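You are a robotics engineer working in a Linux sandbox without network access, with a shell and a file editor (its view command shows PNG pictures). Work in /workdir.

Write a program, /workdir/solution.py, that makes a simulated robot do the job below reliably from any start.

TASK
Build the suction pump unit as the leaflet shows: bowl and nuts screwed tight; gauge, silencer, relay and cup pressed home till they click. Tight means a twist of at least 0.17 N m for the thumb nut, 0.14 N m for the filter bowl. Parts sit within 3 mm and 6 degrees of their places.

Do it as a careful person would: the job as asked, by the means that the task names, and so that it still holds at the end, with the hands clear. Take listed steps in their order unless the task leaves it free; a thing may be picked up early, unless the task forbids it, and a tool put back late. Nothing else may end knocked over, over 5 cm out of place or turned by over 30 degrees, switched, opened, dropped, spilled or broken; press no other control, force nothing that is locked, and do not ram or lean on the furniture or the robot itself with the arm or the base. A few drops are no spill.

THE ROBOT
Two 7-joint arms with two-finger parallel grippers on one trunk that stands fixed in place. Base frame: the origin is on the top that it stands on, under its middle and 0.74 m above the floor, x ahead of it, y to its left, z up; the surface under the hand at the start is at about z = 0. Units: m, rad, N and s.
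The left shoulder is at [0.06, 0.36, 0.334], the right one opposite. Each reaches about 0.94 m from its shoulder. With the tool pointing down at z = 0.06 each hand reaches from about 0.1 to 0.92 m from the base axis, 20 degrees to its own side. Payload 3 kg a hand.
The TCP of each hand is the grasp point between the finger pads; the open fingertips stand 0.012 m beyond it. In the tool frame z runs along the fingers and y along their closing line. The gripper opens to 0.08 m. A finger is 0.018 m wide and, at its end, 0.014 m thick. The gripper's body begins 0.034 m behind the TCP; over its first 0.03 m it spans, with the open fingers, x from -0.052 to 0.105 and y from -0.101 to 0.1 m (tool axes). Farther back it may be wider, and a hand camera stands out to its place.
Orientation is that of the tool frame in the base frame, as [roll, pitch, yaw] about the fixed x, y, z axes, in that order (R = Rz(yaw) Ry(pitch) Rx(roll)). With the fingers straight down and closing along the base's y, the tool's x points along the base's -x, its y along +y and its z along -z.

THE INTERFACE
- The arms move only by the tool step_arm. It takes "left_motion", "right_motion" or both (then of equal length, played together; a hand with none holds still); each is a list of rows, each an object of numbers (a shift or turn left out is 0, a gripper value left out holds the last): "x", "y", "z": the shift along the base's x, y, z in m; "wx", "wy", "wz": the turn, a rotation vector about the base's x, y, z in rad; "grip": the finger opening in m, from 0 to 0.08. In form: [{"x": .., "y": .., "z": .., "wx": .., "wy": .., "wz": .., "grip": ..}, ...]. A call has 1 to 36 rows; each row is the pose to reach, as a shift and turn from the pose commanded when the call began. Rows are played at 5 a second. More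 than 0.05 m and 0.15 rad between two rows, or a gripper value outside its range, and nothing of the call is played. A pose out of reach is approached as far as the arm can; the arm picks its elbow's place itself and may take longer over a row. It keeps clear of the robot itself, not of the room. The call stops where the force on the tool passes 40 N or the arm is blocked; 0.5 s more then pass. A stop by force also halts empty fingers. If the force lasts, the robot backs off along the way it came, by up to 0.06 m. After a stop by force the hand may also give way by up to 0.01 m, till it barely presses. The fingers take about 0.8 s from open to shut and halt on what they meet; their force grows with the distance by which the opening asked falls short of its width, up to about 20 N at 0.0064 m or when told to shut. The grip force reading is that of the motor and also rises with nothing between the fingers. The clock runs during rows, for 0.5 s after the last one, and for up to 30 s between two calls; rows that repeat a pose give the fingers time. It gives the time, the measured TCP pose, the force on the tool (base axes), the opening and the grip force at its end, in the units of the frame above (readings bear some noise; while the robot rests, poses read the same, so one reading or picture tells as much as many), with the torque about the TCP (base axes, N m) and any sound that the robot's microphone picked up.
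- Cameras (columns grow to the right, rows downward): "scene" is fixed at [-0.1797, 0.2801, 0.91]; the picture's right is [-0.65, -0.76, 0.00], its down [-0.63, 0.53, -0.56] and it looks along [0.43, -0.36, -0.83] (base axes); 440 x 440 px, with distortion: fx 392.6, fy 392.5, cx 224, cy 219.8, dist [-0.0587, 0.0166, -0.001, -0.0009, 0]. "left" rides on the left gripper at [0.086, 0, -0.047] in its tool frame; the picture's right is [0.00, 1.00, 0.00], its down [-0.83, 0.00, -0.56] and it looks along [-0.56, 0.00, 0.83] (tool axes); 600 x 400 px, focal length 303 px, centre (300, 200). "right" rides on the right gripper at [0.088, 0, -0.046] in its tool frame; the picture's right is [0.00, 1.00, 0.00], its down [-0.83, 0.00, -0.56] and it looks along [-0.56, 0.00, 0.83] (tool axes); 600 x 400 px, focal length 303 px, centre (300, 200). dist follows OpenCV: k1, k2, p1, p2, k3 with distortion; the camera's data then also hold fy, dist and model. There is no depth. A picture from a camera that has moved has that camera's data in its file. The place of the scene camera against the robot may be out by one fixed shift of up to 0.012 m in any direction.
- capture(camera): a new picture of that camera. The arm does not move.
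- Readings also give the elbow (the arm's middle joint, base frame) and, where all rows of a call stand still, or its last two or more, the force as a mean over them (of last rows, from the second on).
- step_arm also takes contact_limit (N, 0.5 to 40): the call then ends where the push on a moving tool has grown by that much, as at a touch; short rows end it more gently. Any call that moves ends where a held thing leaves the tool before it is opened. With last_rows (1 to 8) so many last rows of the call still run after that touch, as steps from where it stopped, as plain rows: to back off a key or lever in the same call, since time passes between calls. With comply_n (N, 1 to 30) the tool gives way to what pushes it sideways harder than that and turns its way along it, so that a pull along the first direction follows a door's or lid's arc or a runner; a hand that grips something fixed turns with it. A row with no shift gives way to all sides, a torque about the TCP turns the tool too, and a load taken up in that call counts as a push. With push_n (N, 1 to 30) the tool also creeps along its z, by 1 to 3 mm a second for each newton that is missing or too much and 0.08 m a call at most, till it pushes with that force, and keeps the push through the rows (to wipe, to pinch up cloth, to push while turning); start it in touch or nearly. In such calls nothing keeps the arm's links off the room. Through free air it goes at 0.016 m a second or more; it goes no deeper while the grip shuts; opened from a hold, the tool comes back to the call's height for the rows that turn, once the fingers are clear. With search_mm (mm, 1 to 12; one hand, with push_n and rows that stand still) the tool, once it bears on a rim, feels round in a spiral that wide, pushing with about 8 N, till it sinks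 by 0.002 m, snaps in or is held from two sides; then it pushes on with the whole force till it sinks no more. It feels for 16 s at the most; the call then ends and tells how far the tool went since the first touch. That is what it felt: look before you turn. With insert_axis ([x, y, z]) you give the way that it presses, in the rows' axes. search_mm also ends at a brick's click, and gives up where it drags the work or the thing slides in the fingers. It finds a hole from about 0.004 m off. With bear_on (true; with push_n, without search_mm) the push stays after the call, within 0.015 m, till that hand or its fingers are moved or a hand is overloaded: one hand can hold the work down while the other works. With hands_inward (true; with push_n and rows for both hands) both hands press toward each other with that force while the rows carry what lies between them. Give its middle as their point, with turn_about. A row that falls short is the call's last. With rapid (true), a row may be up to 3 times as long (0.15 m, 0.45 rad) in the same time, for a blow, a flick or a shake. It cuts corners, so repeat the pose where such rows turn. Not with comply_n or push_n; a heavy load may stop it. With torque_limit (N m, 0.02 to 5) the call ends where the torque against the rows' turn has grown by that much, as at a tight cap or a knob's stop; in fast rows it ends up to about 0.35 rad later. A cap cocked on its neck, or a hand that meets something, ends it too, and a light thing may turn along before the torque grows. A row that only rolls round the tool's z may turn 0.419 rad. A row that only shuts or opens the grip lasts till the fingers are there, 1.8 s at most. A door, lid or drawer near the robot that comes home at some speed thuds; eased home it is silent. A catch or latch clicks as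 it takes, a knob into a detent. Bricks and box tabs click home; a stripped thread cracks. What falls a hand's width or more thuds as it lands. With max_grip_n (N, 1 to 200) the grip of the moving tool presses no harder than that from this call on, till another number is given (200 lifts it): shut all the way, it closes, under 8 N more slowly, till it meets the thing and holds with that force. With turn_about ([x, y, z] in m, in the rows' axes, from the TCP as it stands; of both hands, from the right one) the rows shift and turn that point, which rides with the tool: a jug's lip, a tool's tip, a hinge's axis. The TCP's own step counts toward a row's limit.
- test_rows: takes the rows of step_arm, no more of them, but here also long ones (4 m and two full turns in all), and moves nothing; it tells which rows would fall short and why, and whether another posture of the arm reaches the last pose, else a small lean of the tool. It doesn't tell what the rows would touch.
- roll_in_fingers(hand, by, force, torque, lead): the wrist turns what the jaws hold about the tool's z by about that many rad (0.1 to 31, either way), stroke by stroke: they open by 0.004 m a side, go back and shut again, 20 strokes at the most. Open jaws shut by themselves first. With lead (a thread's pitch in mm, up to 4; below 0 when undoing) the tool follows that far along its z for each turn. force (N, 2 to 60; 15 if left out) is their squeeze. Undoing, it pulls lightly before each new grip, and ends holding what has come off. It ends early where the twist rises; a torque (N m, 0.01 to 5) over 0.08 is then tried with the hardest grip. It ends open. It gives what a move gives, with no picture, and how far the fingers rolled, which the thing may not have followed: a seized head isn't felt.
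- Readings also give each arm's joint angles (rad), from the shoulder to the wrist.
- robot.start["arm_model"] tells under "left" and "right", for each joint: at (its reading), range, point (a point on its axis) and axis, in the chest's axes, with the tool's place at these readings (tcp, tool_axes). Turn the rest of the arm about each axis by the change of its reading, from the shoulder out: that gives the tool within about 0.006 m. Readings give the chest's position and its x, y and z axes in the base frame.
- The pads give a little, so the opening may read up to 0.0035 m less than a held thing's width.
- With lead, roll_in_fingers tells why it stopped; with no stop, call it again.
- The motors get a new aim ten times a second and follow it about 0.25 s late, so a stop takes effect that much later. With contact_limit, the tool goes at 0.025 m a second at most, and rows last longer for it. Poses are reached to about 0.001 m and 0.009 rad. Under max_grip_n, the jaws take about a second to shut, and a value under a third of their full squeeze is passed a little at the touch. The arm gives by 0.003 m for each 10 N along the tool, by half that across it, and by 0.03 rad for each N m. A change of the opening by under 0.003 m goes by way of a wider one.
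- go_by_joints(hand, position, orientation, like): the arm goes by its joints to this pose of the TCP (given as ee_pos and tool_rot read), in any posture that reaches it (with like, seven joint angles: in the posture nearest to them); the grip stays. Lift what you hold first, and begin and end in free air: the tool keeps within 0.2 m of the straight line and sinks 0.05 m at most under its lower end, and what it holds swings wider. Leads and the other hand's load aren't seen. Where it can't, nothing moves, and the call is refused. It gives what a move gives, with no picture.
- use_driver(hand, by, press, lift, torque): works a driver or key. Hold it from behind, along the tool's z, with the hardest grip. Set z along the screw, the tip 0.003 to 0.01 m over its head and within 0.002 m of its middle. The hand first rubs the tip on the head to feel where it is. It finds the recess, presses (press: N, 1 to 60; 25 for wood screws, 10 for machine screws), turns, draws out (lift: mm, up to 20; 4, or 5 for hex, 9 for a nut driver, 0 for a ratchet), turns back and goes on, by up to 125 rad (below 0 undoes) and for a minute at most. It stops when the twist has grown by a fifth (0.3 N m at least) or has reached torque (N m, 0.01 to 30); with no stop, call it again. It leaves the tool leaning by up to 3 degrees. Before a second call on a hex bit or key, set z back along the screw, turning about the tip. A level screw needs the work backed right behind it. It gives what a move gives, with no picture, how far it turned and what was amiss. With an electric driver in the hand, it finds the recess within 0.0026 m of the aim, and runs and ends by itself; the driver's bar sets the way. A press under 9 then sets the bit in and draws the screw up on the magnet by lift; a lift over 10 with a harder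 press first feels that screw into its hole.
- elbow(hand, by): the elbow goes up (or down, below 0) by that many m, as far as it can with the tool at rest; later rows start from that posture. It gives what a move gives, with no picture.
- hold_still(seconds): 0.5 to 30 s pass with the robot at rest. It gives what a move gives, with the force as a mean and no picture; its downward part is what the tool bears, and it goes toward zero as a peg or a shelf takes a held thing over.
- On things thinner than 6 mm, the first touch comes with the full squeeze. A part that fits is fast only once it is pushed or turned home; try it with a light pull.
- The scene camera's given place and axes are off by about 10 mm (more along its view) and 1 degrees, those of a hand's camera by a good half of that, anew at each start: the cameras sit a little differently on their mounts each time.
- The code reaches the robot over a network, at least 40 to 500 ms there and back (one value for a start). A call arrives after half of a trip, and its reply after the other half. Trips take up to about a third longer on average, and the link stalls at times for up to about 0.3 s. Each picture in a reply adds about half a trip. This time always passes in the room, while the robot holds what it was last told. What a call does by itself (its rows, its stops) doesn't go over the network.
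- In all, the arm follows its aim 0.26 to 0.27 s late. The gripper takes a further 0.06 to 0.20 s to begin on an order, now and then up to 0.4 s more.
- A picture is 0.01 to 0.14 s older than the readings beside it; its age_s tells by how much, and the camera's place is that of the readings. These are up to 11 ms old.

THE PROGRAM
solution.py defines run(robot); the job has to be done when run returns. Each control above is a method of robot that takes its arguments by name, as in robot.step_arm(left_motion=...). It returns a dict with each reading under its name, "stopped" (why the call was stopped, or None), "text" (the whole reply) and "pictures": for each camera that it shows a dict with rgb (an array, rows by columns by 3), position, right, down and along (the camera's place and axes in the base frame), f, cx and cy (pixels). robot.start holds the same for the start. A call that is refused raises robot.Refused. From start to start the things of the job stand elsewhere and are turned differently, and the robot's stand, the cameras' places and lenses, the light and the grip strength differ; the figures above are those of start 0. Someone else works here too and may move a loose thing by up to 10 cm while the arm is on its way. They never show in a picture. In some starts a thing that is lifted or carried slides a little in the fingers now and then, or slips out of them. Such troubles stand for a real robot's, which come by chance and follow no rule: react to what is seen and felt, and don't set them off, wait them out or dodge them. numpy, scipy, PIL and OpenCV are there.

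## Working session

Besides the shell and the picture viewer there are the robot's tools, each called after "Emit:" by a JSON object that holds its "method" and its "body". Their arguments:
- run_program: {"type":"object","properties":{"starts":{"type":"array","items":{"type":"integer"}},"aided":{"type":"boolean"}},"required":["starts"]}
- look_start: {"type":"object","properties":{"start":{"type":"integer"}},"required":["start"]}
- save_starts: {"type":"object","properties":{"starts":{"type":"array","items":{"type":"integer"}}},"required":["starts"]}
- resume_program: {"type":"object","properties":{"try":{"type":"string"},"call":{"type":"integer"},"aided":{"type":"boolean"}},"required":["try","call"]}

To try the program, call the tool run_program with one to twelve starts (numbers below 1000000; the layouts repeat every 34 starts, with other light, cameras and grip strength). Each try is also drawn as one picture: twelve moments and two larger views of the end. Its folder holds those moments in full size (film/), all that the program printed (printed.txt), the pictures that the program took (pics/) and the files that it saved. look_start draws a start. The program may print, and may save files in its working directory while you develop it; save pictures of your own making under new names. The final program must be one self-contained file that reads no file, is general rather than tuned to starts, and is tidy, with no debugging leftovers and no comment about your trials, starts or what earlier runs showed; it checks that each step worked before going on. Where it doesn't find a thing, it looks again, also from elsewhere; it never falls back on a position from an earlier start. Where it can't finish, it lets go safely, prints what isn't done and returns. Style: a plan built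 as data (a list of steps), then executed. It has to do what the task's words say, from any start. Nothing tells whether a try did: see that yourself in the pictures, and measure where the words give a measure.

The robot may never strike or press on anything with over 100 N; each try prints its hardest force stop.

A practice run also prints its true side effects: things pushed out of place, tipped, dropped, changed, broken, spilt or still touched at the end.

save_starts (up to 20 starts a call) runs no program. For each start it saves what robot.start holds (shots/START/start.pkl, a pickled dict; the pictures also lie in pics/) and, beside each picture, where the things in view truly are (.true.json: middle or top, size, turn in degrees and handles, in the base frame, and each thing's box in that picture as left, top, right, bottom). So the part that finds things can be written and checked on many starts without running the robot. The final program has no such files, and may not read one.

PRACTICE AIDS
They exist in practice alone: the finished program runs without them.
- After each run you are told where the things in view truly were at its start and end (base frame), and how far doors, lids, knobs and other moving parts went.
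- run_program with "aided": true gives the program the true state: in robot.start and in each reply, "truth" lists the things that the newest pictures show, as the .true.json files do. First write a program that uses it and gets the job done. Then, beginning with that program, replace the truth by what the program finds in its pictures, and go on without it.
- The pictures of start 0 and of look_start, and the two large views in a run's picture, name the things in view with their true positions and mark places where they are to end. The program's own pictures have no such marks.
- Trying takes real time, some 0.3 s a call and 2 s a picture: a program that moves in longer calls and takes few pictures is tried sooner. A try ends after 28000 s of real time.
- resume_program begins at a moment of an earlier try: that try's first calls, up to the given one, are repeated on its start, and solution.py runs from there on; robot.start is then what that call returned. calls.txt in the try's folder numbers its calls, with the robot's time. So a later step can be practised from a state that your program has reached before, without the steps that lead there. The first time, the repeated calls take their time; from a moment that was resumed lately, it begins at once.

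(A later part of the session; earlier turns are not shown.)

Emit:
{"method": "run_program", "body": {"starts": [46,47,48,49,50,51,52,53,54,55,56], "aided": true}}

```text
start 46: the program ran to its end; ended at 221 s after 122 calls; force stops 0; side effects: none; picture: runs/019_start46/film.png
truly, at the start (base frame, m): pump chassis middle [0.263, -0.229, 0.041], turned -91.0 degrees; rubber pad middle [0.284, 0.133, 0.014], turned -148.0 degrees; vacuum pump middle [0.167, 0.192, 0.03], turned 6.0 degrees; clamp plate middle [0.38, 0.03, 0.023], turned -90.0 degrees; valve coil middle [0.429, -0.51, 0.015], turned 138.0 degrees; thumb nut middle [0.004, -0.093, 0.007], turned 4.0 degrees; thumb nut middle [0.186, 0.04, 0.015], turned -144.0 degrees; thumb nut middle [0.379, -0.158, 0.007], turned -116.0 degrees; filter bowl middle [0.109, -0.111, 0.024], turned 88.0 degrees; vacuum gauge middle [0.332, -0.403, 0.029], turned 149.0 degrees; bronze silencer middle [0.407, -0.407, 0.022], turned 127.0 degrees; relay middle [0.373, 0.174, 0.016], turned 36.0 degrees; leaflet middle [0.605, -0.236, 0.154], turned -91.0 degrees; small parts board middle [0.285, -0.445, 0.014], turned -90.0 degrees; red plug middle [0.36, 0.224, 0.008], turned -90.0 degrees; large parts board middle [0.295, 0.03, 0.01], turned -90.0 degrees
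truly, at the end (base frame, m): pump chassis middle [0.263, -0.229, 0.041], turned -91.0 degrees; rubber pad middle [0.284, 0.133, 0.014], turned -148.0 degrees; vacuum pump middle [0.167, 0.192, 0.03], turned 6.0 degrees; clamp plate middle [0.38, 0.03, 0.023], turned -90.0 degrees; valve coil middle [0.429, -0.51, 0.015], turned 138.0 degrees; thumb nut middle [0.004, -0.093, 0.007], turned 4.0 degrees; thumb nut middle [0.186, 0.04, 0.015], turned -144.0 degrees; thumb nut middle [0.379, -0.158, 0.007], turned -116.0 degrees; filter bowl middle [0.109, -0.111, 0.024], turned 88.0 degrees; vacuum gauge middle [0.332, -0.403, 0.029], turned 149.0 degrees; bronze silencer middle [0.407, -0.407, 0.022], turned 127.0 degrees; relay middle [0.373, 0.174, 0.016], turned 36.0 degrees; red plug middle [0.36, 0.224, 0.008], turned -90.0 degrees; red plug middle [0.36, 0.296, 0.008], turned -90.0 degrees; large parts board middle [0.295, 0.03, 0.01], turned -90.0 degrees; red lead middle [0.243, 0.26, 0.003]

start 47: the program ran to its end; ended at 244 s after 124 calls; force stops 0; side effects: none; picture: runs/019_start47/film.png
truly, at the start (base frame, m): pump chassis middle [0.31, -0.17, 0.041], turned -90.0 degrees; rubber pad middle [0.106, 0.047, 0.006], turned -37.0 degrees; vacuum pump middle [0.481, -0.123, 0.03], turned -175.0 degrees; clamp plate middle [0.43, 0.08, 0.023], turned -90.0 degrees; filter element middle [0.413, -0.332, 0.015], turned 155.0 degrees; valve coil middle [0.164, -0.096, 0.015], turned 6.0 degrees; thumb nut middle [0.227, 0.105, 0.015], turned -90.0 degrees; thumb nut middle [0.443, -0.197, 0.007], turned -171.0 degrees; filter bowl middle [0.401, -0.519, 0.024], turned 127.0 degrees; vacuum gauge middle [0.18, -0.194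, 0.021], turned 114.0 degrees; bronze silencer middle [0.268, -0.531, 0.022], turned 160.0 degrees; relay middle [0.316, 0.006, 0.024], turned 123.0 degrees; suction cup middle [0.193, -0.345, 0.022], turned -24.0 degrees; leaflet middle [0.634, -0.116, 0.154], turned -90.0 degrees; large parts board middle [0.345, 0.08, 0.01], turned -90.0 degrees; small parts board middle [0.264, -0.402, 0.014], turned -91.0 degrees
truly, at the end (base frame, m): pump chassis middle [0.31, -0.17, 0.041], turned -90.0 degrees; rubber pad middle [0.106, 0.047, 0.006], turned -37.0 degrees; clamp plate middle [0.43, 0.08, 0.023], turned -90.0 degrees; valve coil middle [0.164, -0.096, 0.015], turned 6.0 degrees; thumb nut middle [0.227, 0.105, 0.015], turned -90.0 degrees; filter bowl middle [0.401, -0.519, 0.024], turned 127.0 degrees; vacuum gauge middle [0.18, -0.194, 0.021], turned 114.0 degrees; bronze silencer middle [0.268, -0.531, 0.022], turned 160.0 degrees; relay middle [0.316, 0.006, 0.024], turned 123.0 degrees; suction cup middle [0.193, -0.345, 0.022], turned -24.0 degrees; large parts board middle [0.345, 0.08, 0.01], turned -90.0 degrees; red plug middle [0.41, 0.274, 0.008], turned -90.0 degrees; red lead middle [0.293, 0.31, 0.003]; leaflet middle [0.634, -0.116, 0.154], turned -90.0 degrees; small parts board middle [0.264, -0.402, 0.014], turned -91.0 degrees

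start 48: the program ran to its end; ended at 261 s after 134 calls; force stops 0; side effects: none; picture: runs/019_start48/film.png
truly, at the start (base frame, m): pump chassis middle [0.31, -0.27, 0.041], turned -90.0 degrees; rubber pad middle [0.455, 0.088, 0.012], turned 98.0 degrees; vacuum pump middle [0.148, -0.117, 0.03], turned 32.0 degrees; clamp plate middle [0.43, -0.02, 0.023], turned -90.0 degrees; filter element middle [0.505, -0.49, 0.015], turned -108.0 degrees; thumb nut middle [0.376, 0.08, 0.015], turned 66.0 degrees; thumb nut middle [0.371, -0.132, 0.011], turned -3.0 degrees; thumb nut middle [0.444, -0.191, 0.007], turned 162.0 degrees; filter bowl middle [0.29, -0.517, 0.032], turned -25.0 degrees; vacuum gauge middle [0.187, -0.439, 0.021], turned -162.0 degrees; bronze silencer middle [0.33, -0.569, 0.016], turned -146.0 degrees; relay middle [0.189, -0.297, 0.016], turned -154.0 degrees; suction cup middle [0.495, -0.523, 0.011], turned -7.0 degrees; leaflet middle [0.651, -0.303, 0.154], turned -88.0 degrees; small parts board middle [0.335, -0.495, 0.014], turned -90.0 degrees; large parts board middle [0.345, -0.019, 0.01], turned -90.0 degrees
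truly, at the end (base frame, m): pump chassis middle [0.31, -0.27, 0.041], turned -90.0 degrees; rubber pad middle [0.455, 0.088, 0.012], turned 98.0 degrees; vacuum pump middle [0.148, -0.117, 0.03], turned 32.0 degrees; clamp plate middle [0.43, -0.02, 0.023], turned -90.0 degrees; filter element middle [0.505, -0.49, 0.015], turned -108.0 degrees; valve coil middle [0.092, -0.531, 0.015], turned -156.0 degrees; thumb nut middle [0.376, 0.08, 0.015], turned 66.0 degrees; thumb nut middle [0.371, -0.132, 0.011], turned -3.0 degrees; filter bowl middle [0.29, -0.517, 0.032], turned -25.0 degrees; vacuum gauge middle [0.187, -0.439, 0.021], turned -162.0 degrees; bronze silencer middle [0.33, -0.569, 0.016], turned -146.0 degrees; relay middle [0.189, -0.297, 0.016], turned -154.0 degrees; suction cup middle [0.495, -0.523, 0.011], turned -7.0 degrees; large parts board middle [0.345, -0.019, 0.01], turned -90.0 degrees; small parts board middle [0.335, -0.495, 0.014], turned -90.0 degrees; leaflet middle [0.651, -0.303, 0.154], turned -88.0 degrees

start 49: the program ran to its end; ended at 309 s after 137 calls; force stops 0; side effects: none; picture: runs/019_start49/film.png
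truly, at the start (base frame, m): pump chassis middle [0.31, -0.57, 0.041], turned -90.0 degrees; rubber pad middle [0.228, -0.293, 0.014], turned -25.0 degrees; vacuum pump middle [0.367, -0.328, 0.038], turned 38.0 degrees; clamp plate middle [0.43, -0.32, 0.023], turned -90.0 degrees; filter element middle [0.158, -0.921, 0.015], turned 10.0 degrees; valve coil middle [0.157, -0.791, 0.015], turned 52.0 degrees; thumb nut middle [0.435, -0.17, 0.007], turned 35.0 degrees; thumb nut middle [0.408, -0.416, 0.015], turned -131.0 degrees; thumb nut middle [0.296, -0.262, 0.015], turned 165.0 degrees; filter bowl middle [0.177, -0.596, 0.024], turned 156.0 degrees; vacuum gauge middle [0.182, -0.508, 0.021], turned 158.0 degrees; bronze silencer middle [0.407, -0.697, 0.022], turned 0.0 degrees; relay middle [0.457, -0.592, 0.016], turned 146.0 degrees; suction cup middle [0.419, -0.906, 0.014], turned -59.0 degrees; red plug middle [0.41, -0.126, 0.008], turned -90.0 degrees; red plug middle [0.41, -0.054, 0.008], turned -90.0 degrees
truly, at the end (base frame, m): pump chassis middle [0.31, -0.57, 0.041], turned -90.0 degrees; clamp plate middle [0.43, -0.32, 0.023], turned -90.0 degrees; filter element middle [0.158, -0.921, 0.015], turned 10.0 degrees; valve coil middle [0.157, -0.791, 0.015], turned 52.0 degrees; thumb nut middle [0.408, -0.416, 0.015], turned -131.0 degrees; filter bowl middle [0.177, -0.596, 0.024], turned 156.0 degrees; vacuum gauge middle [0.182, -0.508, 0.021], turned 158.0 degrees; bronze silencer middle [0.407, -0.697, 0.022], turned 0.0 degrees; relay middle [0.457, -0.592, 0.016], turned 146.0 degrees; suction cup middle [0.419, -0.906, 0.014], turned -59.0 degrees; leaflet middle [0.621, -0.694, 0.154], turned -89.0 degrees; small parts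 board middle [0.335, -0.795, 0.014], turned -90.0 degrees; large parts board middle [0.345, -0.32, 0.01], turned -90.0 degrees

start 50: the program ran to its end; ended at 249 s after 122 calls; force stops 0; side effects: none; picture: runs/019_start50/film.png
truly, at the start (base frame, m): pump chassis middle [0.299, -0.171, 0.041], turned -86.0 degrees; rubber pad middle [0.203, 0.005, 0.012], turned -96.0 degrees; vacuum pump middle [0.12, -0.201, 0.03], turned 148.0 degrees; clamp plate middle [0.423, 0.082, 0.023], turned -91.0 degrees; filter element middle [0.188, -0.51, 0.015], turned 13.0 degrees; valve coil middle [0.373, -0.541, 0.015], turned 111.0 degrees; thumb nut middle [0.421, 0.173, 0.015], turned -31.0 degrees; thumb nut middle [0.268, 0.238, 0.007], turned -100.0 degrees; thumb nut middle [0.217, 0.072, 0.015], turned -38.0 degrees; filter bowl middle [0.422, -0.092, 0.024], turned 145.0 degrees; vacuum gauge middle [0.261, -0.381, 0.029], turned 67.0 degrees; bronze silencer middle [0.18, -0.194, 0.022], turned -120.0 degrees; relay middle [0.28, 0.142, 0.024], turned -97.0 degrees; suction cup middle [0.542, -0.42, 0.014], turned -25.0 degrees; leaflet middle [0.624, -0.099, 0.154], turned -84.0 degrees; red plug middle [0.41, 0.274, 0.008], turned -90.0 degrees
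truly, at the end (base frame, m): pump chassis middle [0.299, -0.171, 0.041], turned -86.0 degrees; rubber pad middle [0.203, 0.005, 0.012], turned -96.0 degrees; vacuum pump middle [0.12, -0.201, 0.03], turned 148.0 degrees; clamp plate middle [0.423, 0.082, 0.023], turned -91.0 degrees; filter element middle [0.188, -0.51, 0.015], turned 13.0 degrees; valve coil middle [0.373, -0.541, 0.015], turned 111.0 degrees; thumb nut middle [0.421, 0.173, 0.015], turned -31.0 degrees; thumb nut middle [0.268, 0.238, 0.007], turned -100.0 degrees; thumb nut middle [0.217, 0.072, 0.015], turned -38.0 degrees; filter bowl middle [0.422, -0.092, 0.024], turned 145.0 degrees; vacuum gauge middle [0.261, -0.381, 0.029], turned 67.0 degrees; bronze silencer middle [0.18, -0.194, 0.022], turned -120.0 degrees; relay middle [0.28, 0.142, 0.024], turned -97.0 degrees; suction cup middle [0.542, -0.42, 0.014], turned -25.0 degrees; large parts board middle [0.338, 0.084, 0.01], turned -91.0 degrees; red plug middle [0.41, 0.274, 0.008], turned -90.0 degrees

start 51: the program ran to its end; ended at 256 s after 130 calls; force stops 0; side effects: none; picture: runs/019_start51/film.png
truly, at the start (base frame, m): pump chassis middle [0.31, -0.17, 0.041], turned -90.0 degrees; rubber pad middle [0.253, 0.02, 0.014], turned 123.0 degrees; vacuum pump middle [0.366, 0.037, 0.038], turned 25.0 degrees; clamp plate middle [0.43, 0.08, 0.023], turned -90.0 degrees; filter element middle [0.462, -0.276, 0.015], turned -12.0 degrees; valve coil middle [0.457, -0.171, 0.015], turned -22.0 degrees; thumb nut middle [0.456, 0.169, 0.015], turned -94.0 degrees; thumb nut middle [0.163, -0.169, 0.007], turned 173.0 degrees; filter bowl middle [0.11, -0.214, 0.024], turned -137.0 degrees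; vacuum gauge middle [0.192, -0.258, 0.021], turned -134.0 degrees; bronze silencer middle [0.465, -0.405, 0.022], turned -133.0 degrees; relay middle [0.095, -0.146, 0.016], turned 94.0 degrees; suction cup middle [0.175, -0.524, 0.014], turned 75.0 degrees; leaflet middle [0.618, -0.206, 0.154], turned -92.0 degrees; small parts board middle [0.335, -0.395, 0.014], turned -90.0 degrees; large parts board middle [0.345, 0.08, 0.01], turned -90.0 degrees
truly, at the end (base frame, m): pump chassis middle [0.31, -0.17, 0.041], turned -90.0 degrees; rubber pad middle [0.253, 0.02, 0.014], turned 123.0 degrees; vacuum pump middle [0.366, 0.037, 0.038], turned 25.0 degrees; clamp plate middle [0.43, 0.08, 0.023], turned -90.0 degrees; filter element middle [0.462, -0.276, 0.015], turned -12.0 degrees; valve coil middle [0.457, -0.171, 0.015], turned -22.0 degrees; thumb nut middle [0.456, 0.169, 0.015], turned -94.0 degrees; thumb nut middle [0.163, -0.169, 0.007], turned 173.0 degrees; thumb nut middle [0.349, 0.241, 0.007], turned -2.0 degrees; filter bowl middle [0.11, -0.214, 0.024], turned -137.0 degrees; vacuum gauge middle [0.192, -0.258, 0.021], turned -134.0 degrees; bronze silencer middle [0.465, -0.405, 0.022], turned -133.0 degrees; relay middle [0.095, -0.146, 0.016], turned 94.0 degrees; suction cup middle [0.175, -0.524, 0.014], turned 75.0 degrees; large parts board middle [0.345, 0.08, 0.01], turned -90.0 degrees; small parts board middle [0.335, -0.395, 0.014], turned -90.0 degrees

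start 52: the program ran to its end; ended at 584 s after 321 calls; force stops 1, the hardest at 40 N; side effects: none; picture: runs/019_start52/film.png
truly, at the start (base frame, m): pump chassis middle [0.276, -0.177, 0.041], turned -86.0 degrees; rubber pad middle [0.347, 0.098, 0.014], turned -111.0 degrees; vacuum pump middle [0.131, 0.086, 0.03], turned -155.0 degrees; clamp plate middle [0.43, 0.08, 0.023], turned -90.0 degrees; filter element middle [0.482, -0.367, 0.015], turned -96.0 degrees; valve coil middle [0.393, -0.504, 0.015], turned 17.0 degrees; thumb nut middle [0.462, -0.073, 0.007], turned -75.0 degrees; thumb nut middle [0.4, -0.062, 0.007], turned -93.0 degrees; thumb nut middle [0.238, -0.019, 0.015], turned 150.0 degrees; filter bowl middle [0.28, -0.536, 0.024], turned -145.0 degrees; vacuum gauge middle [0.197, -0.391, 0.021], turned 82.0 degrees; bronze silencer middle [0.491, -0.486, 0.022], turned 12.0 degrees; relay middle [0.113, -0.105, 0.016], turned -2.0 degrees; suction cup middle [0.376, -0.397, 0.022], turned 71.0 degrees; leaflet middle [0.646, -0.21, 0.154], turned -88.0 degrees; small parts board middle [0.335, -0.395, 0.014], turned -90.0 degrees
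truly, at the end (base frame, m): pump chassis middle [0.276, -0.177, 0.041], turned -86.0 degrees; filter element middle [0.482, -0.367, 0.015], turned -96.0 degrees; valve coil middle [0.393, -0.504, 0.015], turned 17.0 degrees; thumb nut middle [0.238, -0.019, 0.015], turned 150.0 degrees; filter bowl middle [0.28, -0.536, 0.024], turned -145.0 degrees; vacuum gauge middle [0.197, -0.391, 0.021], turned 82.0 degrees; bronze silencer middle [0.491, -0.486, 0.022], turned 12.0 degrees; relay middle [0.113, -0.105, 0.016], turned -2.0 degrees; suction cup middle [0.376, -0.397, 0.022], turned 71.0 degrees; large parts board middle [0.345, 0.08, 0.01], turned -90.0 degrees; small parts board middle [0.335, -0.395, 0.014], turned -90.0 degrees; red lead middle [0.293, 0.31, 0.003]

start 53: the program ran to its end; ended at 240 s after 123 calls; force stops 0; side effects: none; picture: runs/019_start53/film.png
truly, at the start (base frame, m): pump chassis middle [0.26, -0.22, 0.041], turned -90.0 degrees; rubber pad middle [0.133, 0.182, 0.006], turned -40.0 degrees; vacuum pump middle [0.013, -0.098, 0.03], turned 136.0 degrees; clamp plate middle [0.38, 0.03, 0.023], turned -90.0 degrees; filter element middle [0.445, -0.276, 0.015], turned -75.0 degrees; valve coil middle [0.291, -0.546, 0.023], turned 1.0 degrees; thumb nut middle [0.242, 0.038, 0.015], turned -128.0 degrees; thumb nut middle [0.302, 0.185, 0.007], turned 80.0 degrees; thumb nut middle [0.41, -0.108, 0.007], turned 134.0 degrees; filter bowl middle [0.125, -0.172, 0.024], turned 42.0 degrees; vacuum gauge middle [0.399, -0.183, 0.021], turned -108.0 degrees; bronze silencer middle [0.277, -0.472, 0.016], turned 60.0 degrees; relay middle [0.132, -0.087, 0.016], turned 149.0 degrees; suction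 cup middle [0.367, -0.508, 0.022], turned 51.0 degrees; leaflet middle [0.605, -0.171, 0.154], turned -89.0 degrees; small parts board middle [0.31, -0.485, 0.014], turned -113.0 degrees
truly, at the end (base frame, m): pump chassis middle [0.26, -0.22, 0.041], turned -90.0 degrees; rubber pad middle [0.133, 0.182, 0.006], turned -40.0 degrees; vacuum pump middle [0.013, -0.098, 0.03], turned 136.0 degrees; clamp plate middle [0.38, 0.03, 0.023], turned -90.0 degrees; filter element middle [0.445, -0.276, 0.015], turned -75.0 degrees; thumb nut middle [0.242, 0.038, 0.015], turned -128.0 degrees; thumb nut middle [0.302, 0.185, 0.007], turned 80.0 degrees; thumb nut middle [0.41, -0.108, 0.007], turned 134.0 degrees; filter bowl middle [0.125, -0.172, 0.024], turned 42.0 degrees; vacuum gauge middle [0.399, -0.183, 0.021], turned -108.0 degrees; relay middle [0.132, -0.087, 0.016], turned 149.0 degrees; suction cup middle [0.367, -0.508, 0.022], turned 51.0 degrees; large parts board middle [0.295, 0.03, 0.01], turned -90.0 degrees; red lead middle [0.243, 0.26, 0.003]; red plug middle [0.36, 0.224, 0.008], turned -90.0 degrees; red plug middle [0.36, 0.296, 0.008], turned -90.0 degrees

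start 54: the program ran to its end; ended at 229 s after 111 calls; force stops 0; side effects: none; picture: runs/019_start54/film.png
truly, at the start (base frame, m): pump chassis middle [0.276, -0.122, 0.041], turned -92.0 degrees; rubber pad middle [0.281, 0.286, 0.006], turned -128.0 degrees; vacuum pump middle [0.265, 0.132, 0.038], turned 33.0 degrees; clamp plate middle [0.38, 0.13, 0.023], turned -90.0 degrees; filter element middle [0.433, -0.196, 0.015], turned 87.0 degrees; valve coil middle [0.429, -0.466, 0.015], turned -81.0 degrees; thumb nut middle [0.437, 0.19, 0.007], turned 33.0 degrees; thumb nut middle [0.113, -0.005, 0.007], turned 73.0 degrees; thumb nut middle [0.205, 0.226, 0.015], turned -33.0 degrees; filter bowl middle [0.264, -0.284, 0.032], turned -169.0 degrees; vacuum gauge middle [0.206, -0.458, 0.021], turned -94.0 degrees; bronze silencer middle [0.162, -0.449, 0.008], turned -142.0 degrees; relay middle [0.143, -0.073, 0.016], turned -19.0 degrees; suction cup middle [0.129, -0.177, 0.014], turned -49.0 degrees; leaflet middle [0.597, -0.041, 0.154], turned -94.0 degrees; small parts board middle [0.285, -0.345, 0.014], turned -90.0 degrees
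truly, at the end (base frame, m): pump chassis middle [0.276, -0.122, 0.041], turned -92.0 degrees; rubber pad middle [0.281, 0.286, 0.006], turned -128.0 degrees; vacuum pump middle [0.265, 0.132, 0.038], turned 33.0 degrees; clamp plate middle [0.38, 0.13, 0.023], turned -90.0 degrees; filter element middle [0.433, -0.196, 0.015], turned 87.0 degrees; valve coil middle [0.429, -0.466, 0.015], turned -81.0 degrees; thumb nut middle [0.437, 0.19, 0.007], turned 33.0 degrees; thumb nut middle [0.113, -0.005, 0.007], turned 73.0 degrees; thumb nut middle [0.205, 0.226, 0.015], turned -33.0 degrees; filter bowl middle [0.264, -0.284, 0.032], turned -169.0 degrees; vacuum gauge middle [0.206, -0.458, 0.021], turned -94.0 degrees; bronze silencer middle [0.162, -0.449, 0.008], turned -142.0 degrees; relay middle [0.143, -0.073, 0.016], turned -19.0 degrees; suction cup middle [0.129, -0.177, 0.014], turned -49.0 degrees; large parts board middle [0.295, 0.13, 0.01], turned -90.0 degrees; small parts board middle [0.285, -0.345, 0.014], turned -90.0 degrees

start 55: the program ran to its end; ended at 242 s after 118 calls; force stops 0; side effects: none; picture: runs/019_start55/film.png
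truly, at the start (base frame, m): pump chassis middle [0.31, -0.47, 0.041], turned -90.0 degrees; rubber pad middle [0.097, -0.197, 0.006], turned 64.0 degrees; vacuum pump middle [0.195, -0.224, 0.034], turned 35.0 degrees; clamp plate middle [0.43, -0.22, 0.023], turned -90.0 degrees; filter element middle [0.107, -0.764, 0.023], turned 54.0 degrees; valve coil middle [0.449, -0.633, 0.015], turned 164.0 degrees; thumb nut middle [0.291, -0.248, 0.015], turned -77.0 degrees; thumb nut middle [0.432, -0.327, 0.011], turned 174.0 degrees; thumb nut middle [0.193, -0.415, 0.007], turned -166.0 degrees; filter bowl middle [0.1, -0.678, 0.032], turned 95.0 degrees; vacuum gauge middle [0.454, -0.416, 0.021], turned 45.0 degrees; bronze silencer middle [0.098, -0.723, 0.016], turned -118.0 degrees; relay middle [0.294, -0.084, 0.016], turned -87.0 degrees; suction cup middle [0.189, -0.478, 0.014], turned 177.0 degrees; small parts board middle [0.204, -0.697, 0.014], turned -83.0 degrees; leaflet middle [0.634, -0.379, 0.154], turned -91.0 degrees
truly, at the end (base frame, m): pump chassis middle [0.31, -0.47, 0.041], turned -90.0 degrees; rubber pad middle [0.097, -0.197, 0.006], turned 64.0 degrees; vacuum pump middle [0.195, -0.224, 0.034], turned 35.0 degrees; clamp plate middle [0.43, -0.22, 0.023], turned -90.0 degrees; filter element middle [0.107, -0.764, 0.023], turned 54.0 degrees; valve coil middle [0.449, -0.633, 0.015], turned 164.0 degrees; thumb nut middle [0.432, -0.327, 0.011], turned 174.0 degrees; thumb nut middle [0.193, -0.415, 0.007], turned -166.0 degrees; filter bowl middle [0.1, -0.678, 0.032], turned 95.0 degrees; vacuum gauge middle [0.454, -0.416, 0.021], turned 45.0 degrees; bronze silencer middle [0.098, -0.723, 0.016], turned -118.0 degrees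; relay middle [0.294, -0.084, 0.016], turned -87.0 degrees; suction cup middle [0.189, -0.478, 0.014], turned 177.0 degrees; red lead middle [0.293, 0.01, 0.003]; red plug middle [0.41, -0.026, 0.008], turned -90.0 degrees; large parts board middle [0.345, -0.22, 0.01], turned -90.0 degrees

start 56: the program ran to its end; ended at 260 s after 116 calls; force stops 0; side effects: none; picture: runs/019_start56/film.png
truly, at the start (base frame, m): pump chassis middle [0.272, -0.227, 0.041], turned -93.0 degrees; rubber pad middle [0.336, 0.17, 0.006], turned 114.0 degrees; vacuum pump middle [0.274, 0.0, 0.038], turned 107.0 degrees; clamp plate middle [0.43, 0.03, 0.023], turned -90.0 degrees; filter element middle [0.323, -0.589, 0.015], turned -4.0 degrees; valve coil middle [0.394, -0.153, 0.015], turned -81.0 degrees; thumb nut middle [0.233, 0.114, 0.015], turned 102.0 degrees; thumb nut middle [0.186, 0.091, 0.007], turned 147.0 degrees; thumb nut middle [0.405, -0.272, 0.007], turned -106.0 degrees; filter bowl middle [0.456, -0.545, 0.018], turned 32.0 degrees; vacuum gauge middle [0.268, -0.395, 0.029], turned 108.0 degrees; bronze silencer middle [0.177, -0.418, 0.022], turned 117.0 degrees; relay middle [0.08, -0.098, 0.016], turned -173.0 degrees; suction cup middle [0.284, -0.51, 0.022], turned -155.0 degrees; small parts board middle [0.335, -0.445, 0.014], turned -90.0 degrees; large parts board middle [0.345, 0.03, 0.01], turned -90.0 degrees
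truly, at the end (base frame, m): pump chassis middle [0.272, -0.227, 0.041], turned -93.0 degrees; rubber pad middle [0.336, 0.17, 0.006], turned 114.0 degrees; vacuum pump middle [0.274, 0.0, 0.038], turned 107.0 degrees; clamp plate middle [0.43, 0.03, 0.023], turned -90.0 degrees; valve coil middle [0.394, -0.153, 0.015], turned -81.0 degrees; thumb nut middle [0.233, 0.114, 0.015], turned 102.0 degrees; thumb nut middle [0.186, 0.091, 0.007], turned 147.0 degrees; thumb nut middle [0.405, -0.272, 0.007], turned -106.0 degrees; filter bowl middle [0.456, -0.545, 0.018], turned 32.0 degrees; vacuum gauge middle [0.268, -0.395, 0.029], turned 108.0 degrees; relay middle [0.08, -0.098, 0.016], turned -173.0 degrees; large parts board middle [0.345, 0.03, 0.01], turned -90.0 degrees; red lead middle [0.293, 0.26, 0.003]; red plug middle [0.41, 0.224, 0.008], turned -90.0 degrees
```

Emit:
{"method": "run_program", "body": {"starts": [57,58,59,60,61,62,63,64,65,66,67], "aided": true}}

```text
start 57: the program ran to its end; ended at 208 s after 110 calls; force stops 0; side effects: none; picture: runs/020_start57/film.png
truly, at the start (base frame, m): pump chassis middle [0.31, -0.37, 0.041], turned -90.0 degrees; rubber pad middle [0.255, -0.206, 0.014], turned 115.0 degrees; vacuum pump middle [0.361, -0.209, 0.038], turned 131.0 degrees; clamp plate middle [0.43, -0.12, 0.023], turned -90.0 degrees; filter element middle [0.462, -0.408, 0.015], turned -65.0 degrees; valve coil middle [0.47, -0.355, 0.015], turned 83.0 degrees; thumb nut middle [0.422, -0.299, 0.007], turned -157.0 degrees; thumb nut middle [0.431, -0.251, 0.007], turned 120.0 degrees; thumb nut middle [0.159, -0.036, 0.007], turned -24.0 degrees; filter bowl middle [0.157, -0.599, 0.024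], turned 67.0 degrees; vacuum gauge middle [0.197, -0.404, 0.021], turned 0.0 degrees; bronze silencer middle [0.469, -0.312, 0.022], turned 5.0 degrees; relay middle [0.177, -0.193, 0.016], turned -120.0 degrees; suction cup middle [0.478, -0.707, 0.014], turned 51.0 degrees; red plug middle [0.41, 0.074, 0.008], turned -90.0 degrees; large parts board middle [0.345, -0.12, 0.01], turned -90.0 degrees
truly, at the end (base frame, m): pump chassis middle [0.31, -0.37, 0.041], turned -90.0 degrees; rubber pad middle [0.255, -0.206, 0.014], turned 115.0 degrees; vacuum pump middle [0.361, -0.209, 0.038], turned 131.0 degrees; clamp plate middle [0.43, -0.12, 0.023], turned -90.0 degrees; filter element middle [0.462, -0.408, 0.015], turned -65.0 degrees; valve coil middle [0.47, -0.355, 0.015], turned 83.0 degrees; thumb nut middle [0.422, -0.299, 0.007], turned -157.0 degrees; thumb nut middle [0.431, -0.251, 0.007], turned 120.0 degrees; thumb nut middle [0.159, -0.036, 0.007], turned -24.0 degrees; filter bowl middle [0.157, -0.599, 0.024], turned 67.0 degrees; vacuum gauge middle [0.197, -0.404, 0.021], turned 0.0 degrees; bronze silencer middle [0.469, -0.312, 0.022], turned 5.0 degrees; relay middle [0.177, -0.193, 0.016], turned -120.0 degrees; suction cup middle [0.478, -0.707, 0.014], turned 51.0 degrees; large parts board middle [0.345, -0.12, 0.01], turned -90.0 degrees; red lead middle [0.293, 0.11, 0.003]

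start 58: the program ran to its end; ended at 288 s after 127 calls; force stops 0; side effects: none; picture: runs/020_start58/film.png
truly, at the start (base frame, m): pump chassis middle [0.336, -0.172, 0.041], turned -88.0 degrees; rubber pad middle [0.464, 0.182, 0.014], turned 73.0 degrees; vacuum pump middle [0.077, -0.074, 0.03], turned 57.0 degrees; clamp plate middle [0.43, 0.08, 0.023], turned -90.0 degrees; filter element middle [0.199, -0.402, 0.009], turned -78.0 degrees; valve coil middle [0.468, -0.123, 0.015], turned 138.0 degrees; thumb nut middle [0.291, 0.014, 0.015], turned -1.0 degrees; thumb nut middle [0.101, 0.135, 0.007], turned 73.0 degrees; thumb nut middle [0.299, 0.225, 0.007], turned 21.0 degrees; filter bowl middle [0.281, -0.419, 0.032], turned -107.0 degrees; vacuum gauge middle [0.345, -0.505, 0.021], turned -86.0 degrees; bronze silencer middle [0.159, -0.411, 0.022], turned -140.0 degrees; relay middle [0.204, -0.227, 0.016], turned -121.0 degrees; small parts board middle [0.335, -0.395, 0.014], turned -90.0 degrees; leaflet middle [0.642, -0.228, 0.154], turned -86.0 degrees; large parts board middle [0.345, 0.08, 0.01], turned -90.0 degrees
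truly, at the end (base frame, m): pump chassis middle [0.336, -0.172, 0.041], turned -88.0 degrees; rubber pad middle [0.464, 0.182, 0.014], turned 73.0 degrees; vacuum pump middle [0.077, -0.074, 0.03], turned 57.0 degrees; clamp plate middle [0.43, 0.08, 0.023], turned -90.0 degrees; filter element middle [0.199, -0.402, 0.009], turned -78.0 degrees; valve coil middle [0.468, -0.123, 0.015], turned 138.0 degrees; thumb nut middle [0.291, 0.014, 0.015], turned -1.0 degrees; thumb nut middle [0.101, 0.135, 0.007], turned 73.0 degrees; thumb nut middle [0.299, 0.225, 0.007], turned 21.0 degrees; filter bowl middle [0.281, -0.419, 0.032], turned -107.0 degrees; vacuum gauge middle [0.345, -0.505, 0.021], turned -86.0 degrees; bronze silencer middle [0.159, -0.411, 0.022], turned -140.0 degrees; relay middle [0.204, -0.227, 0.016], turned -121.0 degrees; small parts board middle [0.335, -0.395, 0.014], turned -90.0 degrees; large parts board middle [0.345, 0.08, 0.01], turned -90.0 degrees; leaflet middle [0.642, -0.228, 0.154], turned -86.0 degrees

start 59: the program ran to its end; ended at 238 s after 125 calls; force stops 0; side effects: none; picture: runs/020_start59/film.png
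truly, at the start (base frame, m): pump chassis middle [0.322, -0.482, 0.041], turned -88.0 degrees; rubber pad middle [0.09, -0.145, 0.006], turned -7.0 degrees; vacuum pump middle [0.324, -0.148, 0.038], turned 98.0 degrees; clamp plate middle [0.426, -0.234, 0.023], turned -91.0 degrees; filter element middle [0.433, -0.455, 0.015], turned 50.0 degrees; valve coil middle [0.321, -0.684, 0.023], turned 29.0 degrees; thumb nut middle [0.466, -0.105, 0.007], turned -162.0 degrees; thumb nut middle [0.246, -0.277, 0.015], turned 93.0 degrees; thumb nut middle [0.075, -0.231, 0.007], turned 63.0 degrees; filter bowl middle [0.182, -0.832, 0.024], turned -2.0 degrees; vacuum gauge middle [0.191, -0.431, 0.021], turned -151.0 degrees; bronze silencer middle [0.4, -0.768, 0.016], turned 93.0 degrees; relay middle [0.452, -0.395, 0.016], turned -41.0 degrees; red plug middle [0.41, -0.026, 0.008], turned -90.0 degrees; leaflet middle [0.62, -0.438, 0.154], turned -92.0 degrees; large parts board middle [0.341, -0.232, 0.01], turned -91.0 degrees
truly, at the end (base frame, m): pump chassis middle [0.322, -0.482, 0.041], turned -88.0 degrees; rubber pad middle [0.09, -0.145, 0.006], turned -7.0 degrees; vacuum pump middle [0.324, -0.148, 0.038], turned 98.0 degrees; clamp plate middle [0.426, -0.234, 0.023], turned -91.0 degrees; filter element middle [0.433, -0.455, 0.015], turned 50.0 degrees; valve coil middle [0.321, -0.684, 0.023], turned 29.0 degrees; thumb nut middle [0.466, -0.105, 0.007], turned -162.0 degrees; thumb nut middle [0.246, -0.277, 0.015], turned 93.0 degrees; thumb nut middle [0.075, -0.231, 0.007], turned 63.0 degrees; filter bowl middle [0.182, -0.832, 0.024], turned -2.0 degrees; vacuum gauge middle [0.191, -0.431, 0.021], turned -151.0 degrees; bronze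 silencer middle [0.4, -0.768, 0.016], turned 93.0 degrees; relay middle [0.452, -0.395, 0.016], turned -41.0 degrees; suction cup middle [0.09, -0.652, 0.014], turned 105.0 degrees; leaflet middle [0.62, -0.438, 0.154], turned -92.0 degrees; large parts board middle [0.341, -0.232, 0.01], turned -91.0 degrees

start 60: the program ran to its end; ended at 230 s after 127 calls; force stops 0; side effects: none; picture: runs/020_start60/film.png
truly, at the start (base frame, m): pump chassis middle [0.262, -0.337, 0.041], turned 166.0 degrees; rubber pad middle [0.14, -0.076, 0.006], turned 51.0 degrees; vacuum pump middle [0.356, -0.165, 0.038], turned -102.0 degrees; clamp plate middle [0.43, -0.12, 0.023], turned -90.0 degrees; filter element middle [0.058, -0.493, 0.015], turned -4.0 degrees; valve coil middle [0.47, -0.432, 0.015], turned 76.0 degrees; thumb nut middle [0.084, -0.121, 0.007], turned -5.0 degrees; thumb nut middle [0.459, -0.021, 0.015], turned -109.0 degrees; thumb nut middle [0.251, -0.066, 0.015], turned -132.0 degrees; filter bowl middle [0.253, -0.548, 0.032], turned 123.0 degrees; vacuum gauge middle [0.173, -0.657, 0.021], turned -9.0 degrees; bronze silencer middle [0.458, -0.559, 0.022], turned 60.0 degrees; relay middle [0.461, -0.312, 0.016], turned -71.0 degrees; suction cup middle [0.392, -0.744, 0.014], turned -162.0 degrees; leaflet middle [0.626, -0.335, 0.154], turned -91.0 degrees; large parts board middle [0.345, -0.12, 0.01], turned -90.0 degrees
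truly, at the end (base frame, m): pump chassis middle [0.262, -0.337, 0.041], turned 166.0 degrees; rubber pad middle [0.14, -0.076, 0.006], turned 51.0 degrees; vacuum pump middle [0.356, -0.165, 0.038], turned -102.0 degrees; clamp plate middle [0.43, -0.12, 0.023], turned -90.0 degrees; filter element middle [0.058, -0.493, 0.015], turned -4.0 degrees; valve coil middle [0.47, -0.432, 0.015], turned 76.0 degrees; thumb nut middle [0.084, -0.121, 0.007], turned -5.0 degrees; thumb nut middle [0.459, -0.021, 0.015], turned -109.0 degrees; thumb nut middle [0.251, -0.066, 0.015], turned -132.0 degrees; bronze silencer middle [0.458, -0.559, 0.022], turned 60.0 degrees; relay middle [0.461, -0.312, 0.016], turned -71.0 degrees; leaflet middle [0.626, -0.335, 0.154], turned -91.0 degrees; large parts board middle [0.345, -0.12, 0.01], turned -90.0 degrees; small parts board middle [0.335, -0.595, 0.014], turned -90.0 degrees; red plug middle [0.41, 0.074, 0.008], turned -90.0 degrees

start 61: the program ran to its end; ended at 219 s after 113 calls; force stops 0; side effects: none; picture: runs/020_start61/film.png
truly, at the start (base frame, m): pump chassis middle [0.303, -0.167, 0.041], turned -95.0 degrees; rubber pad middle [0.211, 0.232, 0.006], turned -94.0 degrees; vacuum pump middle [0.349, 0.13, 0.038], turned -67.0 degrees; clamp plate middle [0.43, 0.08, 0.023], turned -90.0 degrees; filter element middle [0.448, -0.411, 0.023], turned 173.0 degrees; valve coil middle [0.448, -0.335, 0.023], turned 79.0 degrees; thumb nut middle [0.417, 0.217, 0.007], turned 58.0 degrees; thumb nut middle [0.1, -0.197, 0.007], turned -130.0 degrees; thumb nut middle [0.402, 0.17, 0.015], turned -98.0 degrees; filter bowl middle [0.11, -0.13, 0.024], turned 174.0 degrees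; vacuum gauge middle [0.316, -0.34, 0.029], turned 47.0 degrees; bronze silencer middle [0.214, -0.347, 0.022], turned -28.0 degrees; relay middle [0.129, -0.017, 0.016], turned -84.0 degrees; suction cup middle [0.324, -0.52, 0.014], turned -68.0 degrees; leaflet middle [0.635, -0.173, 0.154], turned -87.0 degrees; small parts board middle [0.335, -0.395, 0.014], turned -90.0 degrees
truly, at the end (base frame, m): pump chassis middle [0.303, -0.167, 0.041], turned -95.0 degrees; rubber pad middle [0.211, 0.232, 0.006], turned -94.0 degrees; vacuum pump middle [0.349, 0.13, 0.038], turned -67.0 degrees; clamp plate middle [0.43, 0.08, 0.023], turned -90.0 degrees; filter element middle [0.448, -0.411, 0.023], turned 173.0 degrees; valve coil middle [0.448, -0.335, 0.023], turned 79.0 degrees; thumb nut middle [0.417, 0.217, 0.007], turned 58.0 degrees; thumb nut middle [0.1, -0.197, 0.007], turned -130.0 degrees; thumb nut middle [0.402, 0.17, 0.015], turned -98.0 degrees; filter bowl middle [0.11, -0.13, 0.024], turned 174.0 degrees; relay middle [0.129, -0.017, 0.016], turned -84.0 degrees; large parts board middle [0.345, 0.08, 0.01], turned -90.0 degrees; red lead middle [0.293, 0.31, 0.003]; small parts board middle [0.335, -0.395, 0.014], turned -90.0 degrees; red plug middle [0.41, 0.274, 0.008], turned -90.0 degrees

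start 62: the program ran to its end; ended at 309 s after 137 calls; force stops 0; side effects: none; picture: runs/020_start62/film.png
truly, at the start (base frame, m): pump chassis middle [0.307, -0.259, 0.041], turned -90.0 degrees; rubber pad middle [0.258, -0.063, 0.014], turned -70.0 degrees; vacuum pump middle [0.416, 0.112, 0.03], turned -100.0 degrees; clamp plate middle [0.43, -0.02, 0.023], turned -90.0 degrees; filter element middle [0.461, -0.351, 0.015], turned 1.0 degrees; valve coil middle [0.165, -0.295, 0.015], turned 45.0 degrees; thumb nut middle [0.112, -0.042, 0.007], turned 111.0 degrees; thumb nut middle [0.307, 0.135, 0.007], turned -176.0 degrees; thumb nut middle [0.064, -0.194, 0.007], turned -31.0 degrees; filter bowl middle [0.22, -0.571, 0.032], turned -105.0 degrees; vacuum gauge middle [0.42, -0.623, 0.021], turned -78.0 degrees; relay middle [0.279, 0.101, 0.013], turned -166.0 degrees; suction cup middle [0.419, -0.298, 0.014], turned 146.0 degrees; large parts board middle [0.345, -0.02, 0.01], turned -90.0 degrees; small parts board middle [0.229, -0.536, 0.014], turned -83.0 degrees; leaflet middle [0.635, -0.389, 0.154], turned -93.0 degrees
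truly, at the end (base frame, m): pump chassis middle [0.307, -0.259, 0.041], turned -90.0 degrees; rubber pad middle [0.258, -0.063, 0.014], turned -70.0 degrees; vacuum pump middle [0.416, 0.112, 0.03], turned -100.0 degrees; clamp plate middle [0.43, -0.02, 0.023], turned -90.0 degrees; filter element middle [0.461, -0.351, 0.015], turned 1.0 degrees; valve coil middle [0.165, -0.295, 0.015], turned 45.0 degrees; thumb nut middle [0.112, -0.042, 0.007], turned 111.0 degrees; thumb nut middle [0.307, 0.135, 0.007], turned -176.0 degrees; thumb nut middle [0.064, -0.194, 0.007], turned -31.0 degrees; filter bowl middle [0.22, -0.571, 0.032], turned -105.0 degrees; vacuum gauge middle [0.42, -0.623, 0.021], turned -78.0 degrees; relay middle [0.279, 0.101, 0.013], turned -166.0 degrees; suction cup middle [0.419, -0.298, 0.014], turned 146.0 degrees; red plug middle [0.41, 0.174, 0.008], turned -90.0 degrees; large parts board middle [0.345, -0.02, 0.01], turned -90.0 degrees; red lead middle [0.293, 0.21, 0.003]

start 63: the program ran to its end; ended at 238 s after 123 calls; force stops 0; side effects: none; picture: runs/020_start63/film.png
truly, at the start (base frame, m): pump chassis middle [0.325, -0.161, 0.041], turned -85.0 degrees; rubber pad middle [0.162, -0.102, 0.006], turned 6.0 degrees; vacuum pump middle [0.207, 0.137, 0.038], turned 108.0 degrees; clamp plate middle [0.401, 0.106, 0.023], turned -90.0 degrees; filter element middle [0.431, -0.321, 0.023], turned -149.0 degrees; valve coil middle [0.258, -0.515, 0.015], turned 28.0 degrees; thumb nut middle [0.14, 0.253, 0.007], turned 73.0 degrees; thumb nut middle [0.163, -0.206, 0.007], turned -151.0 degrees; thumb nut middle [0.459, -0.231, 0.007], turned -119.0 degrees; filter bowl middle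 [0.365, -0.405, 0.032], turned 85.0 degrees; vacuum gauge middle [0.165, -0.283, 0.021], turned 110.0 degrees; bronze silencer middle [0.287, -0.397, 0.016], turned -94.0 degrees; relay middle [0.46, 0.181, 0.02], turned 113.0 degrees; suction cup middle [0.52, -0.517, 0.014], turned -39.0 degrees; leaflet middle [0.627, -0.089, 0.154], turned -90.0 degrees; red plug middle [0.41, 0.274, 0.008], turned -90.0 degrees
truly, at the end (base frame, m): pump chassis middle [0.325, -0.161, 0.041], turned -85.0 degrees; rubber pad middle [0.162, -0.102, 0.006], turned 6.0 degrees; vacuum pump middle [0.207, 0.137, 0.038], turned 108.0 degrees; clamp plate middle [0.401, 0.106, 0.023], turned -90.0 degrees; filter element middle [0.431, -0.321, 0.023], turned -149.0 degrees; valve coil middle [0.258, -0.515, 0.015], turned 28.0 degrees; thumb nut middle [0.14, 0.253, 0.007], turned 73.0 degrees; thumb nut middle [0.163, -0.206, 0.007], turned -151.0 degrees; thumb nut middle [0.459, -0.231, 0.007], turned -119.0 degrees; filter bowl middle [0.365, -0.405, 0.032], turned 85.0 degrees; vacuum gauge middle [0.165, -0.283, 0.021], turned 110.0 degrees; bronze silencer middle [0.287, -0.397, 0.016], turned -94.0 degrees; relay middle [0.46, 0.181, 0.02], turned 113.0 degrees; suction cup middle [0.52, -0.517, 0.014], turned -39.0 degrees; red plug middle [0.41, 0.274, 0.008], turned -90.0 degrees; large parts board middle [0.316, 0.105, 0.01], turned -90.0 degrees

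start 64: the program ran to its end; ended at 271 s after 131 calls; force stops 0; side effects: none; picture: runs/020_start64/film.png
truly, at the start (base frame, m): pump chassis middle [0.252, -0.169, 0.041], turned -150.0 degrees; rubber pad middle [0.418, 0.198, 0.012], turned 57.0 degrees; vacuum pump middle [0.454, -0.184, 0.03], turned -111.0 degrees; clamp plate middle [0.434, 0.086, 0.023], turned -88.0 degrees; filter element middle [0.494, -0.282, 0.015], turned 82.0 degrees; valve coil middle [0.219, -0.512, 0.015], turned 115.0 degrees; thumb nut middle [0.435, -0.003, 0.015], turned -178.0 degrees; thumb nut middle [0.205, 0.006, 0.007], turned 170.0 degrees; thumb nut middle [0.138, 0.081, 0.007], turned -142.0 degrees; filter bowl middle [0.408, -0.499, 0.017], turned 172.0 degrees; vacuum gauge middle [0.235, -0.352, 0.021], turned -6.0 degrees; bronze silencer middle [0.287, -0.505, 0.022], turned -177.0 degrees; relay middle [0.49, 0.162, 0.019], turned 15.0 degrees; suction cup middle [0.366, -0.552, 0.014], turned -77.0 degrees; small parts board middle [0.356, -0.387, 0.014], turned -91.0 degrees; leaflet middle [0.65, -0.196, 0.154], turned -89.0 degrees
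truly, at the end (base frame, m): pump chassis middle [0.252, -0.169, 0.041], turned -150.0 degrees; rubber pad middle [0.418, 0.198, 0.012], turned 57.0 degrees; vacuum pump middle [0.454, -0.184, 0.03], turned -111.0 degrees; clamp plate middle [0.434, 0.086, 0.023], turned -88.0 degrees; filter element middle [0.494, -0.282, 0.015], turned 82.0 degrees; valve coil middle [0.219, -0.512, 0.015], turned 115.0 degrees; thumb nut middle [0.435, -0.003, 0.015], turned -178.0 degrees; thumb nut middle [0.205, 0.006, 0.007], turned 170.0 degrees; thumb nut middle [0.138, 0.081, 0.007], turned -142.0 degrees; filter bowl middle [0.408, -0.499, 0.017], turned 172.0 degrees; vacuum gauge middle [0.235, -0.352, 0.021], turned -6.0 degrees; bronze silencer middle [0.287, -0.505, 0.022], turned -177.0 degrees; relay middle [0.49, 0.162, 0.019], turned 15.0 degrees; suction cup middle [0.366, -0.552, 0.014], turned -77.0 degrees; red plug middle [0.41, 0.274, 0.008], turned -90.0 degrees; large parts board middle [0.349, 0.083, 0.01], turned -88.0 degrees

start 65: the program ran to its end; ended at 1593 s after 1042 calls; force stops 0; side effects: none; picture: runs/020_start65/film.png
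truly, at the start (base frame, m): pump chassis middle [0.31, -0.17, 0.041], turned -90.0 degrees; rubber pad middle [0.331, 0.071, 0.014], turned 50.0 degrees; vacuum pump middle [0.197, 0.094, 0.034], turned -33.0 degrees; clamp plate middle [0.43, 0.08, 0.023], turned -90.0 degrees; filter element middle [0.191, -0.27, 0.015], turned 25.0 degrees; valve coil middle [0.458, -0.072, 0.015], turned 97.0 degrees; thumb nut middle [0.45, 0.187, 0.01], turned 59.0 degrees; thumb nut middle [0.252, 0.241, 0.007], turned -87.0 degrees; thumb nut middle [0.17, -0.072, 0.007], turned 59.0 degrees; filter bowl middle [0.132, -0.144, 0.024], turned -158.0 degrees; vacuum gauge middle [0.186, -0.343, 0.014], turned 141.0 degrees; bronze silencer middle [0.354, -0.497, 0.022], turned -90.0 degrees; relay middle [0.174, 0.033, 0.016], turned -100.0 degrees; suction cup middle [0.314, -0.529, 0.014], turned 100.0 degrees; red plug middle [0.41, 0.274, 0.008], turned -90.0 degrees; leaflet middle [0.63, -0.082, 0.154], turned -92.0 degrees
truly, at the end (base frame, m): pump chassis middle [0.31, -0.17, 0.041], turned -90.0 degrees; rubber pad middle [0.331, 0.071, 0.014], turned 50.0 degrees; vacuum pump middle [0.197, 0.094, 0.034], turned -33.0 degrees; clamp plate middle [0.43, 0.08, 0.023], turned -90.0 degrees; valve coil middle [0.458, -0.072, 0.015], turned 97.0 degrees; thumb nut middle [0.45, 0.187, 0.01], turned 59.0 degrees; thumb nut middle [0.252, 0.241, 0.007], turned -87.0 degrees; thumb nut middle [0.17, -0.072, 0.007], turned 59.0 degrees; relay middle [0.174, 0.033, 0.016], turned -100.0 degrees; large parts board middle [0.345, 0.08, 0.01], turned -90.0 degrees; red lead middle [0.293, 0.31, 0.003]; red plug middle [0.41, 0.274, 0.008], turned -90.0 degrees;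 red plug middle [0.41, 0.346, 0.008], turned -90.0 degrees; yellow lead middle [0.293, 0.45, 0.003]

start 66: the program ran to its end; ended at 242 s after 118 calls; force stops 0; side effects: none; picture: runs/020_start66/film.png
truly, at the start (base frame, m): pump chassis middle [0.31, -0.17, 0.041], turned -90.0 degrees; rubber pad middle [0.33, 0.078, 0.014], turned 17.0 degrees; vacuum pump middle [0.136, -0.215, 0.03], turned 100.0 degrees; clamp plate middle [0.434, 0.091, 0.023], turned -88.0 degrees; filter element middle [0.351, -0.528, 0.015], turned -112.0 degrees; valve coil middle [0.176, -0.278, 0.015], turned -93.0 degrees; thumb nut middle [0.189, 0.207, 0.007], turned -165.0 degrees; thumb nut middle [0.244, -0.013, 0.015], turned 146.0 degrees; thumb nut middle [0.106, 0.047, 0.007], turned 117.0 degrees; filter bowl middle [0.123, -0.134, 0.024], turned 42.0 degrees; vacuum gauge middle [0.381, -0.438, 0.029], turned -106.0 degrees; bronze silencer middle [0.452, -0.216, 0.022], turned -114.0 degrees; relay middle [0.426, -0.022, 0.021], turned -38.0 degrees; suction cup middle [0.394, -0.547, 0.014], turned 171.0 degrees; leaflet middle [0.641, -0.128, 0.154], turned -89.0 degrees; red plug middle [0.41, 0.274, 0.008], turned -90.0 degrees
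truly, at the end (base frame, m): pump chassis middle [0.31, -0.17, 0.041], turned -90.0 degrees; rubber pad middle [0.33, 0.078, 0.014], turned 17.0 degrees; vacuum pump middle [0.136, -0.215, 0.03], turned 100.0 degrees; clamp plate middle [0.434, 0.091, 0.023], turned -88.0 degrees; valve coil middle [0.176, -0.278, 0.015], turned -93.0 degrees; thumb nut middle [0.189, 0.207, 0.007], turned -165.0 degrees; thumb nut middle [0.244, -0.013, 0.015], turned 146.0 degrees; thumb nut middle [0.106, 0.047, 0.007], turned 117.0 degrees; filter bowl middle [0.123, -0.134, 0.024], turned 42.0 degrees; relay middle [0.426, -0.022, 0.021], turned -38.0 degrees; large parts board middle [0.349, 0.088, 0.01], turned -88.0 degrees; leaflet middle [0.641, -0.128, 0.154], turned -89.0 degrees; red plug middle [0.41, 0.274, 0.008], turned -90.0 degrees; red lead middle [0.293, 0.31, 0.003]; red plug middle [0.41, 0.346, 0.008], turned -90.0 degrees; small parts board middle [0.368, -0.391, 0.014], turned -91.0 degrees

start 67: the program ran to its end; ended at 267 s after 131 calls; force stops 0; side effects: none; picture: runs/020_start67/film.png
truly, at the start (base frame, m): pump chassis middle [0.341, -0.177, 0.041], turned -94.0 degrees; rubber pad middle [0.114, -0.057, 0.006], turned 119.0 degrees; vacuum pump middle [0.16, 0.043, 0.03], turned -96.0 degrees; clamp plate middle [0.43, 0.08, 0.023], turned -90.0 degrees; filter element middle [0.395, -0.522, 0.015], turned 132.0 degrees; valve coil middle [0.178, -0.1, 0.015], turned 92.0 degrees; thumb nut middle [0.354, 0.161, 0.015], turned -25.0 degrees; thumb nut middle [0.223, 0.142, 0.015], turned -116.0 degrees; thumb nut middle [0.414, 0.212, 0.007], turned 17.0 degrees; filter bowl middle [0.105, -0.226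, 0.024], turned 73.0 degrees; vacuum gauge middle [0.461, -0.451, 0.021], turned -78.0 degrees; bronze silencer middle [0.388, -0.402, 0.016], turned -58.0 degrees; relay middle [0.203, -0.225, 0.016], turned 160.0 degrees; suction cup middle [0.148, -0.164, 0.014], turned -14.0 degrees; small parts board middle [0.335, -0.395, 0.014], turned -90.0 degrees; leaflet middle [0.643, -0.2, 0.154], turned -91.0 degrees
truly, at the end (base frame, m): pump chassis middle [0.341, -0.177, 0.041], turned -94.0 degrees; rubber pad middle [0.114, -0.057, 0.006], turned 119.0 degrees; vacuum pump middle [0.16, 0.043, 0.03], turned -96.0 degrees; clamp plate middle [0.43, 0.08, 0.023], turned -90.0 degrees; filter element middle [0.395, -0.522, 0.015], turned 132.0 degrees; valve coil middle [0.178, -0.1, 0.015], turned 92.0 degrees; thumb nut middle [0.354, 0.161, 0.015], turned -25.0 degrees; thumb nut middle [0.223, 0.142, 0.015], turned -116.0 degrees; thumb nut middle [0.414, 0.212, 0.007], turned 17.0 degrees; filter bowl middle [0.105, -0.226, 0.024], turned 73.0 degrees; vacuum gauge middle [0.461, -0.451, 0.021], turned -78.0 degrees; bronze silencer middle [0.388, -0.402, 0.016], turned -58.0 degrees; relay middle [0.203, -0.225, 0.016], turned 160.0 degrees; suction cup middle [0.148, -0.164, 0.014], turned -14.0 degrees; small parts board middle [0.335, -0.395, 0.014], turned -90.0 degrees; large parts board middle [0.345, 0.08, 0.01], turned -90.0 degrees
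```

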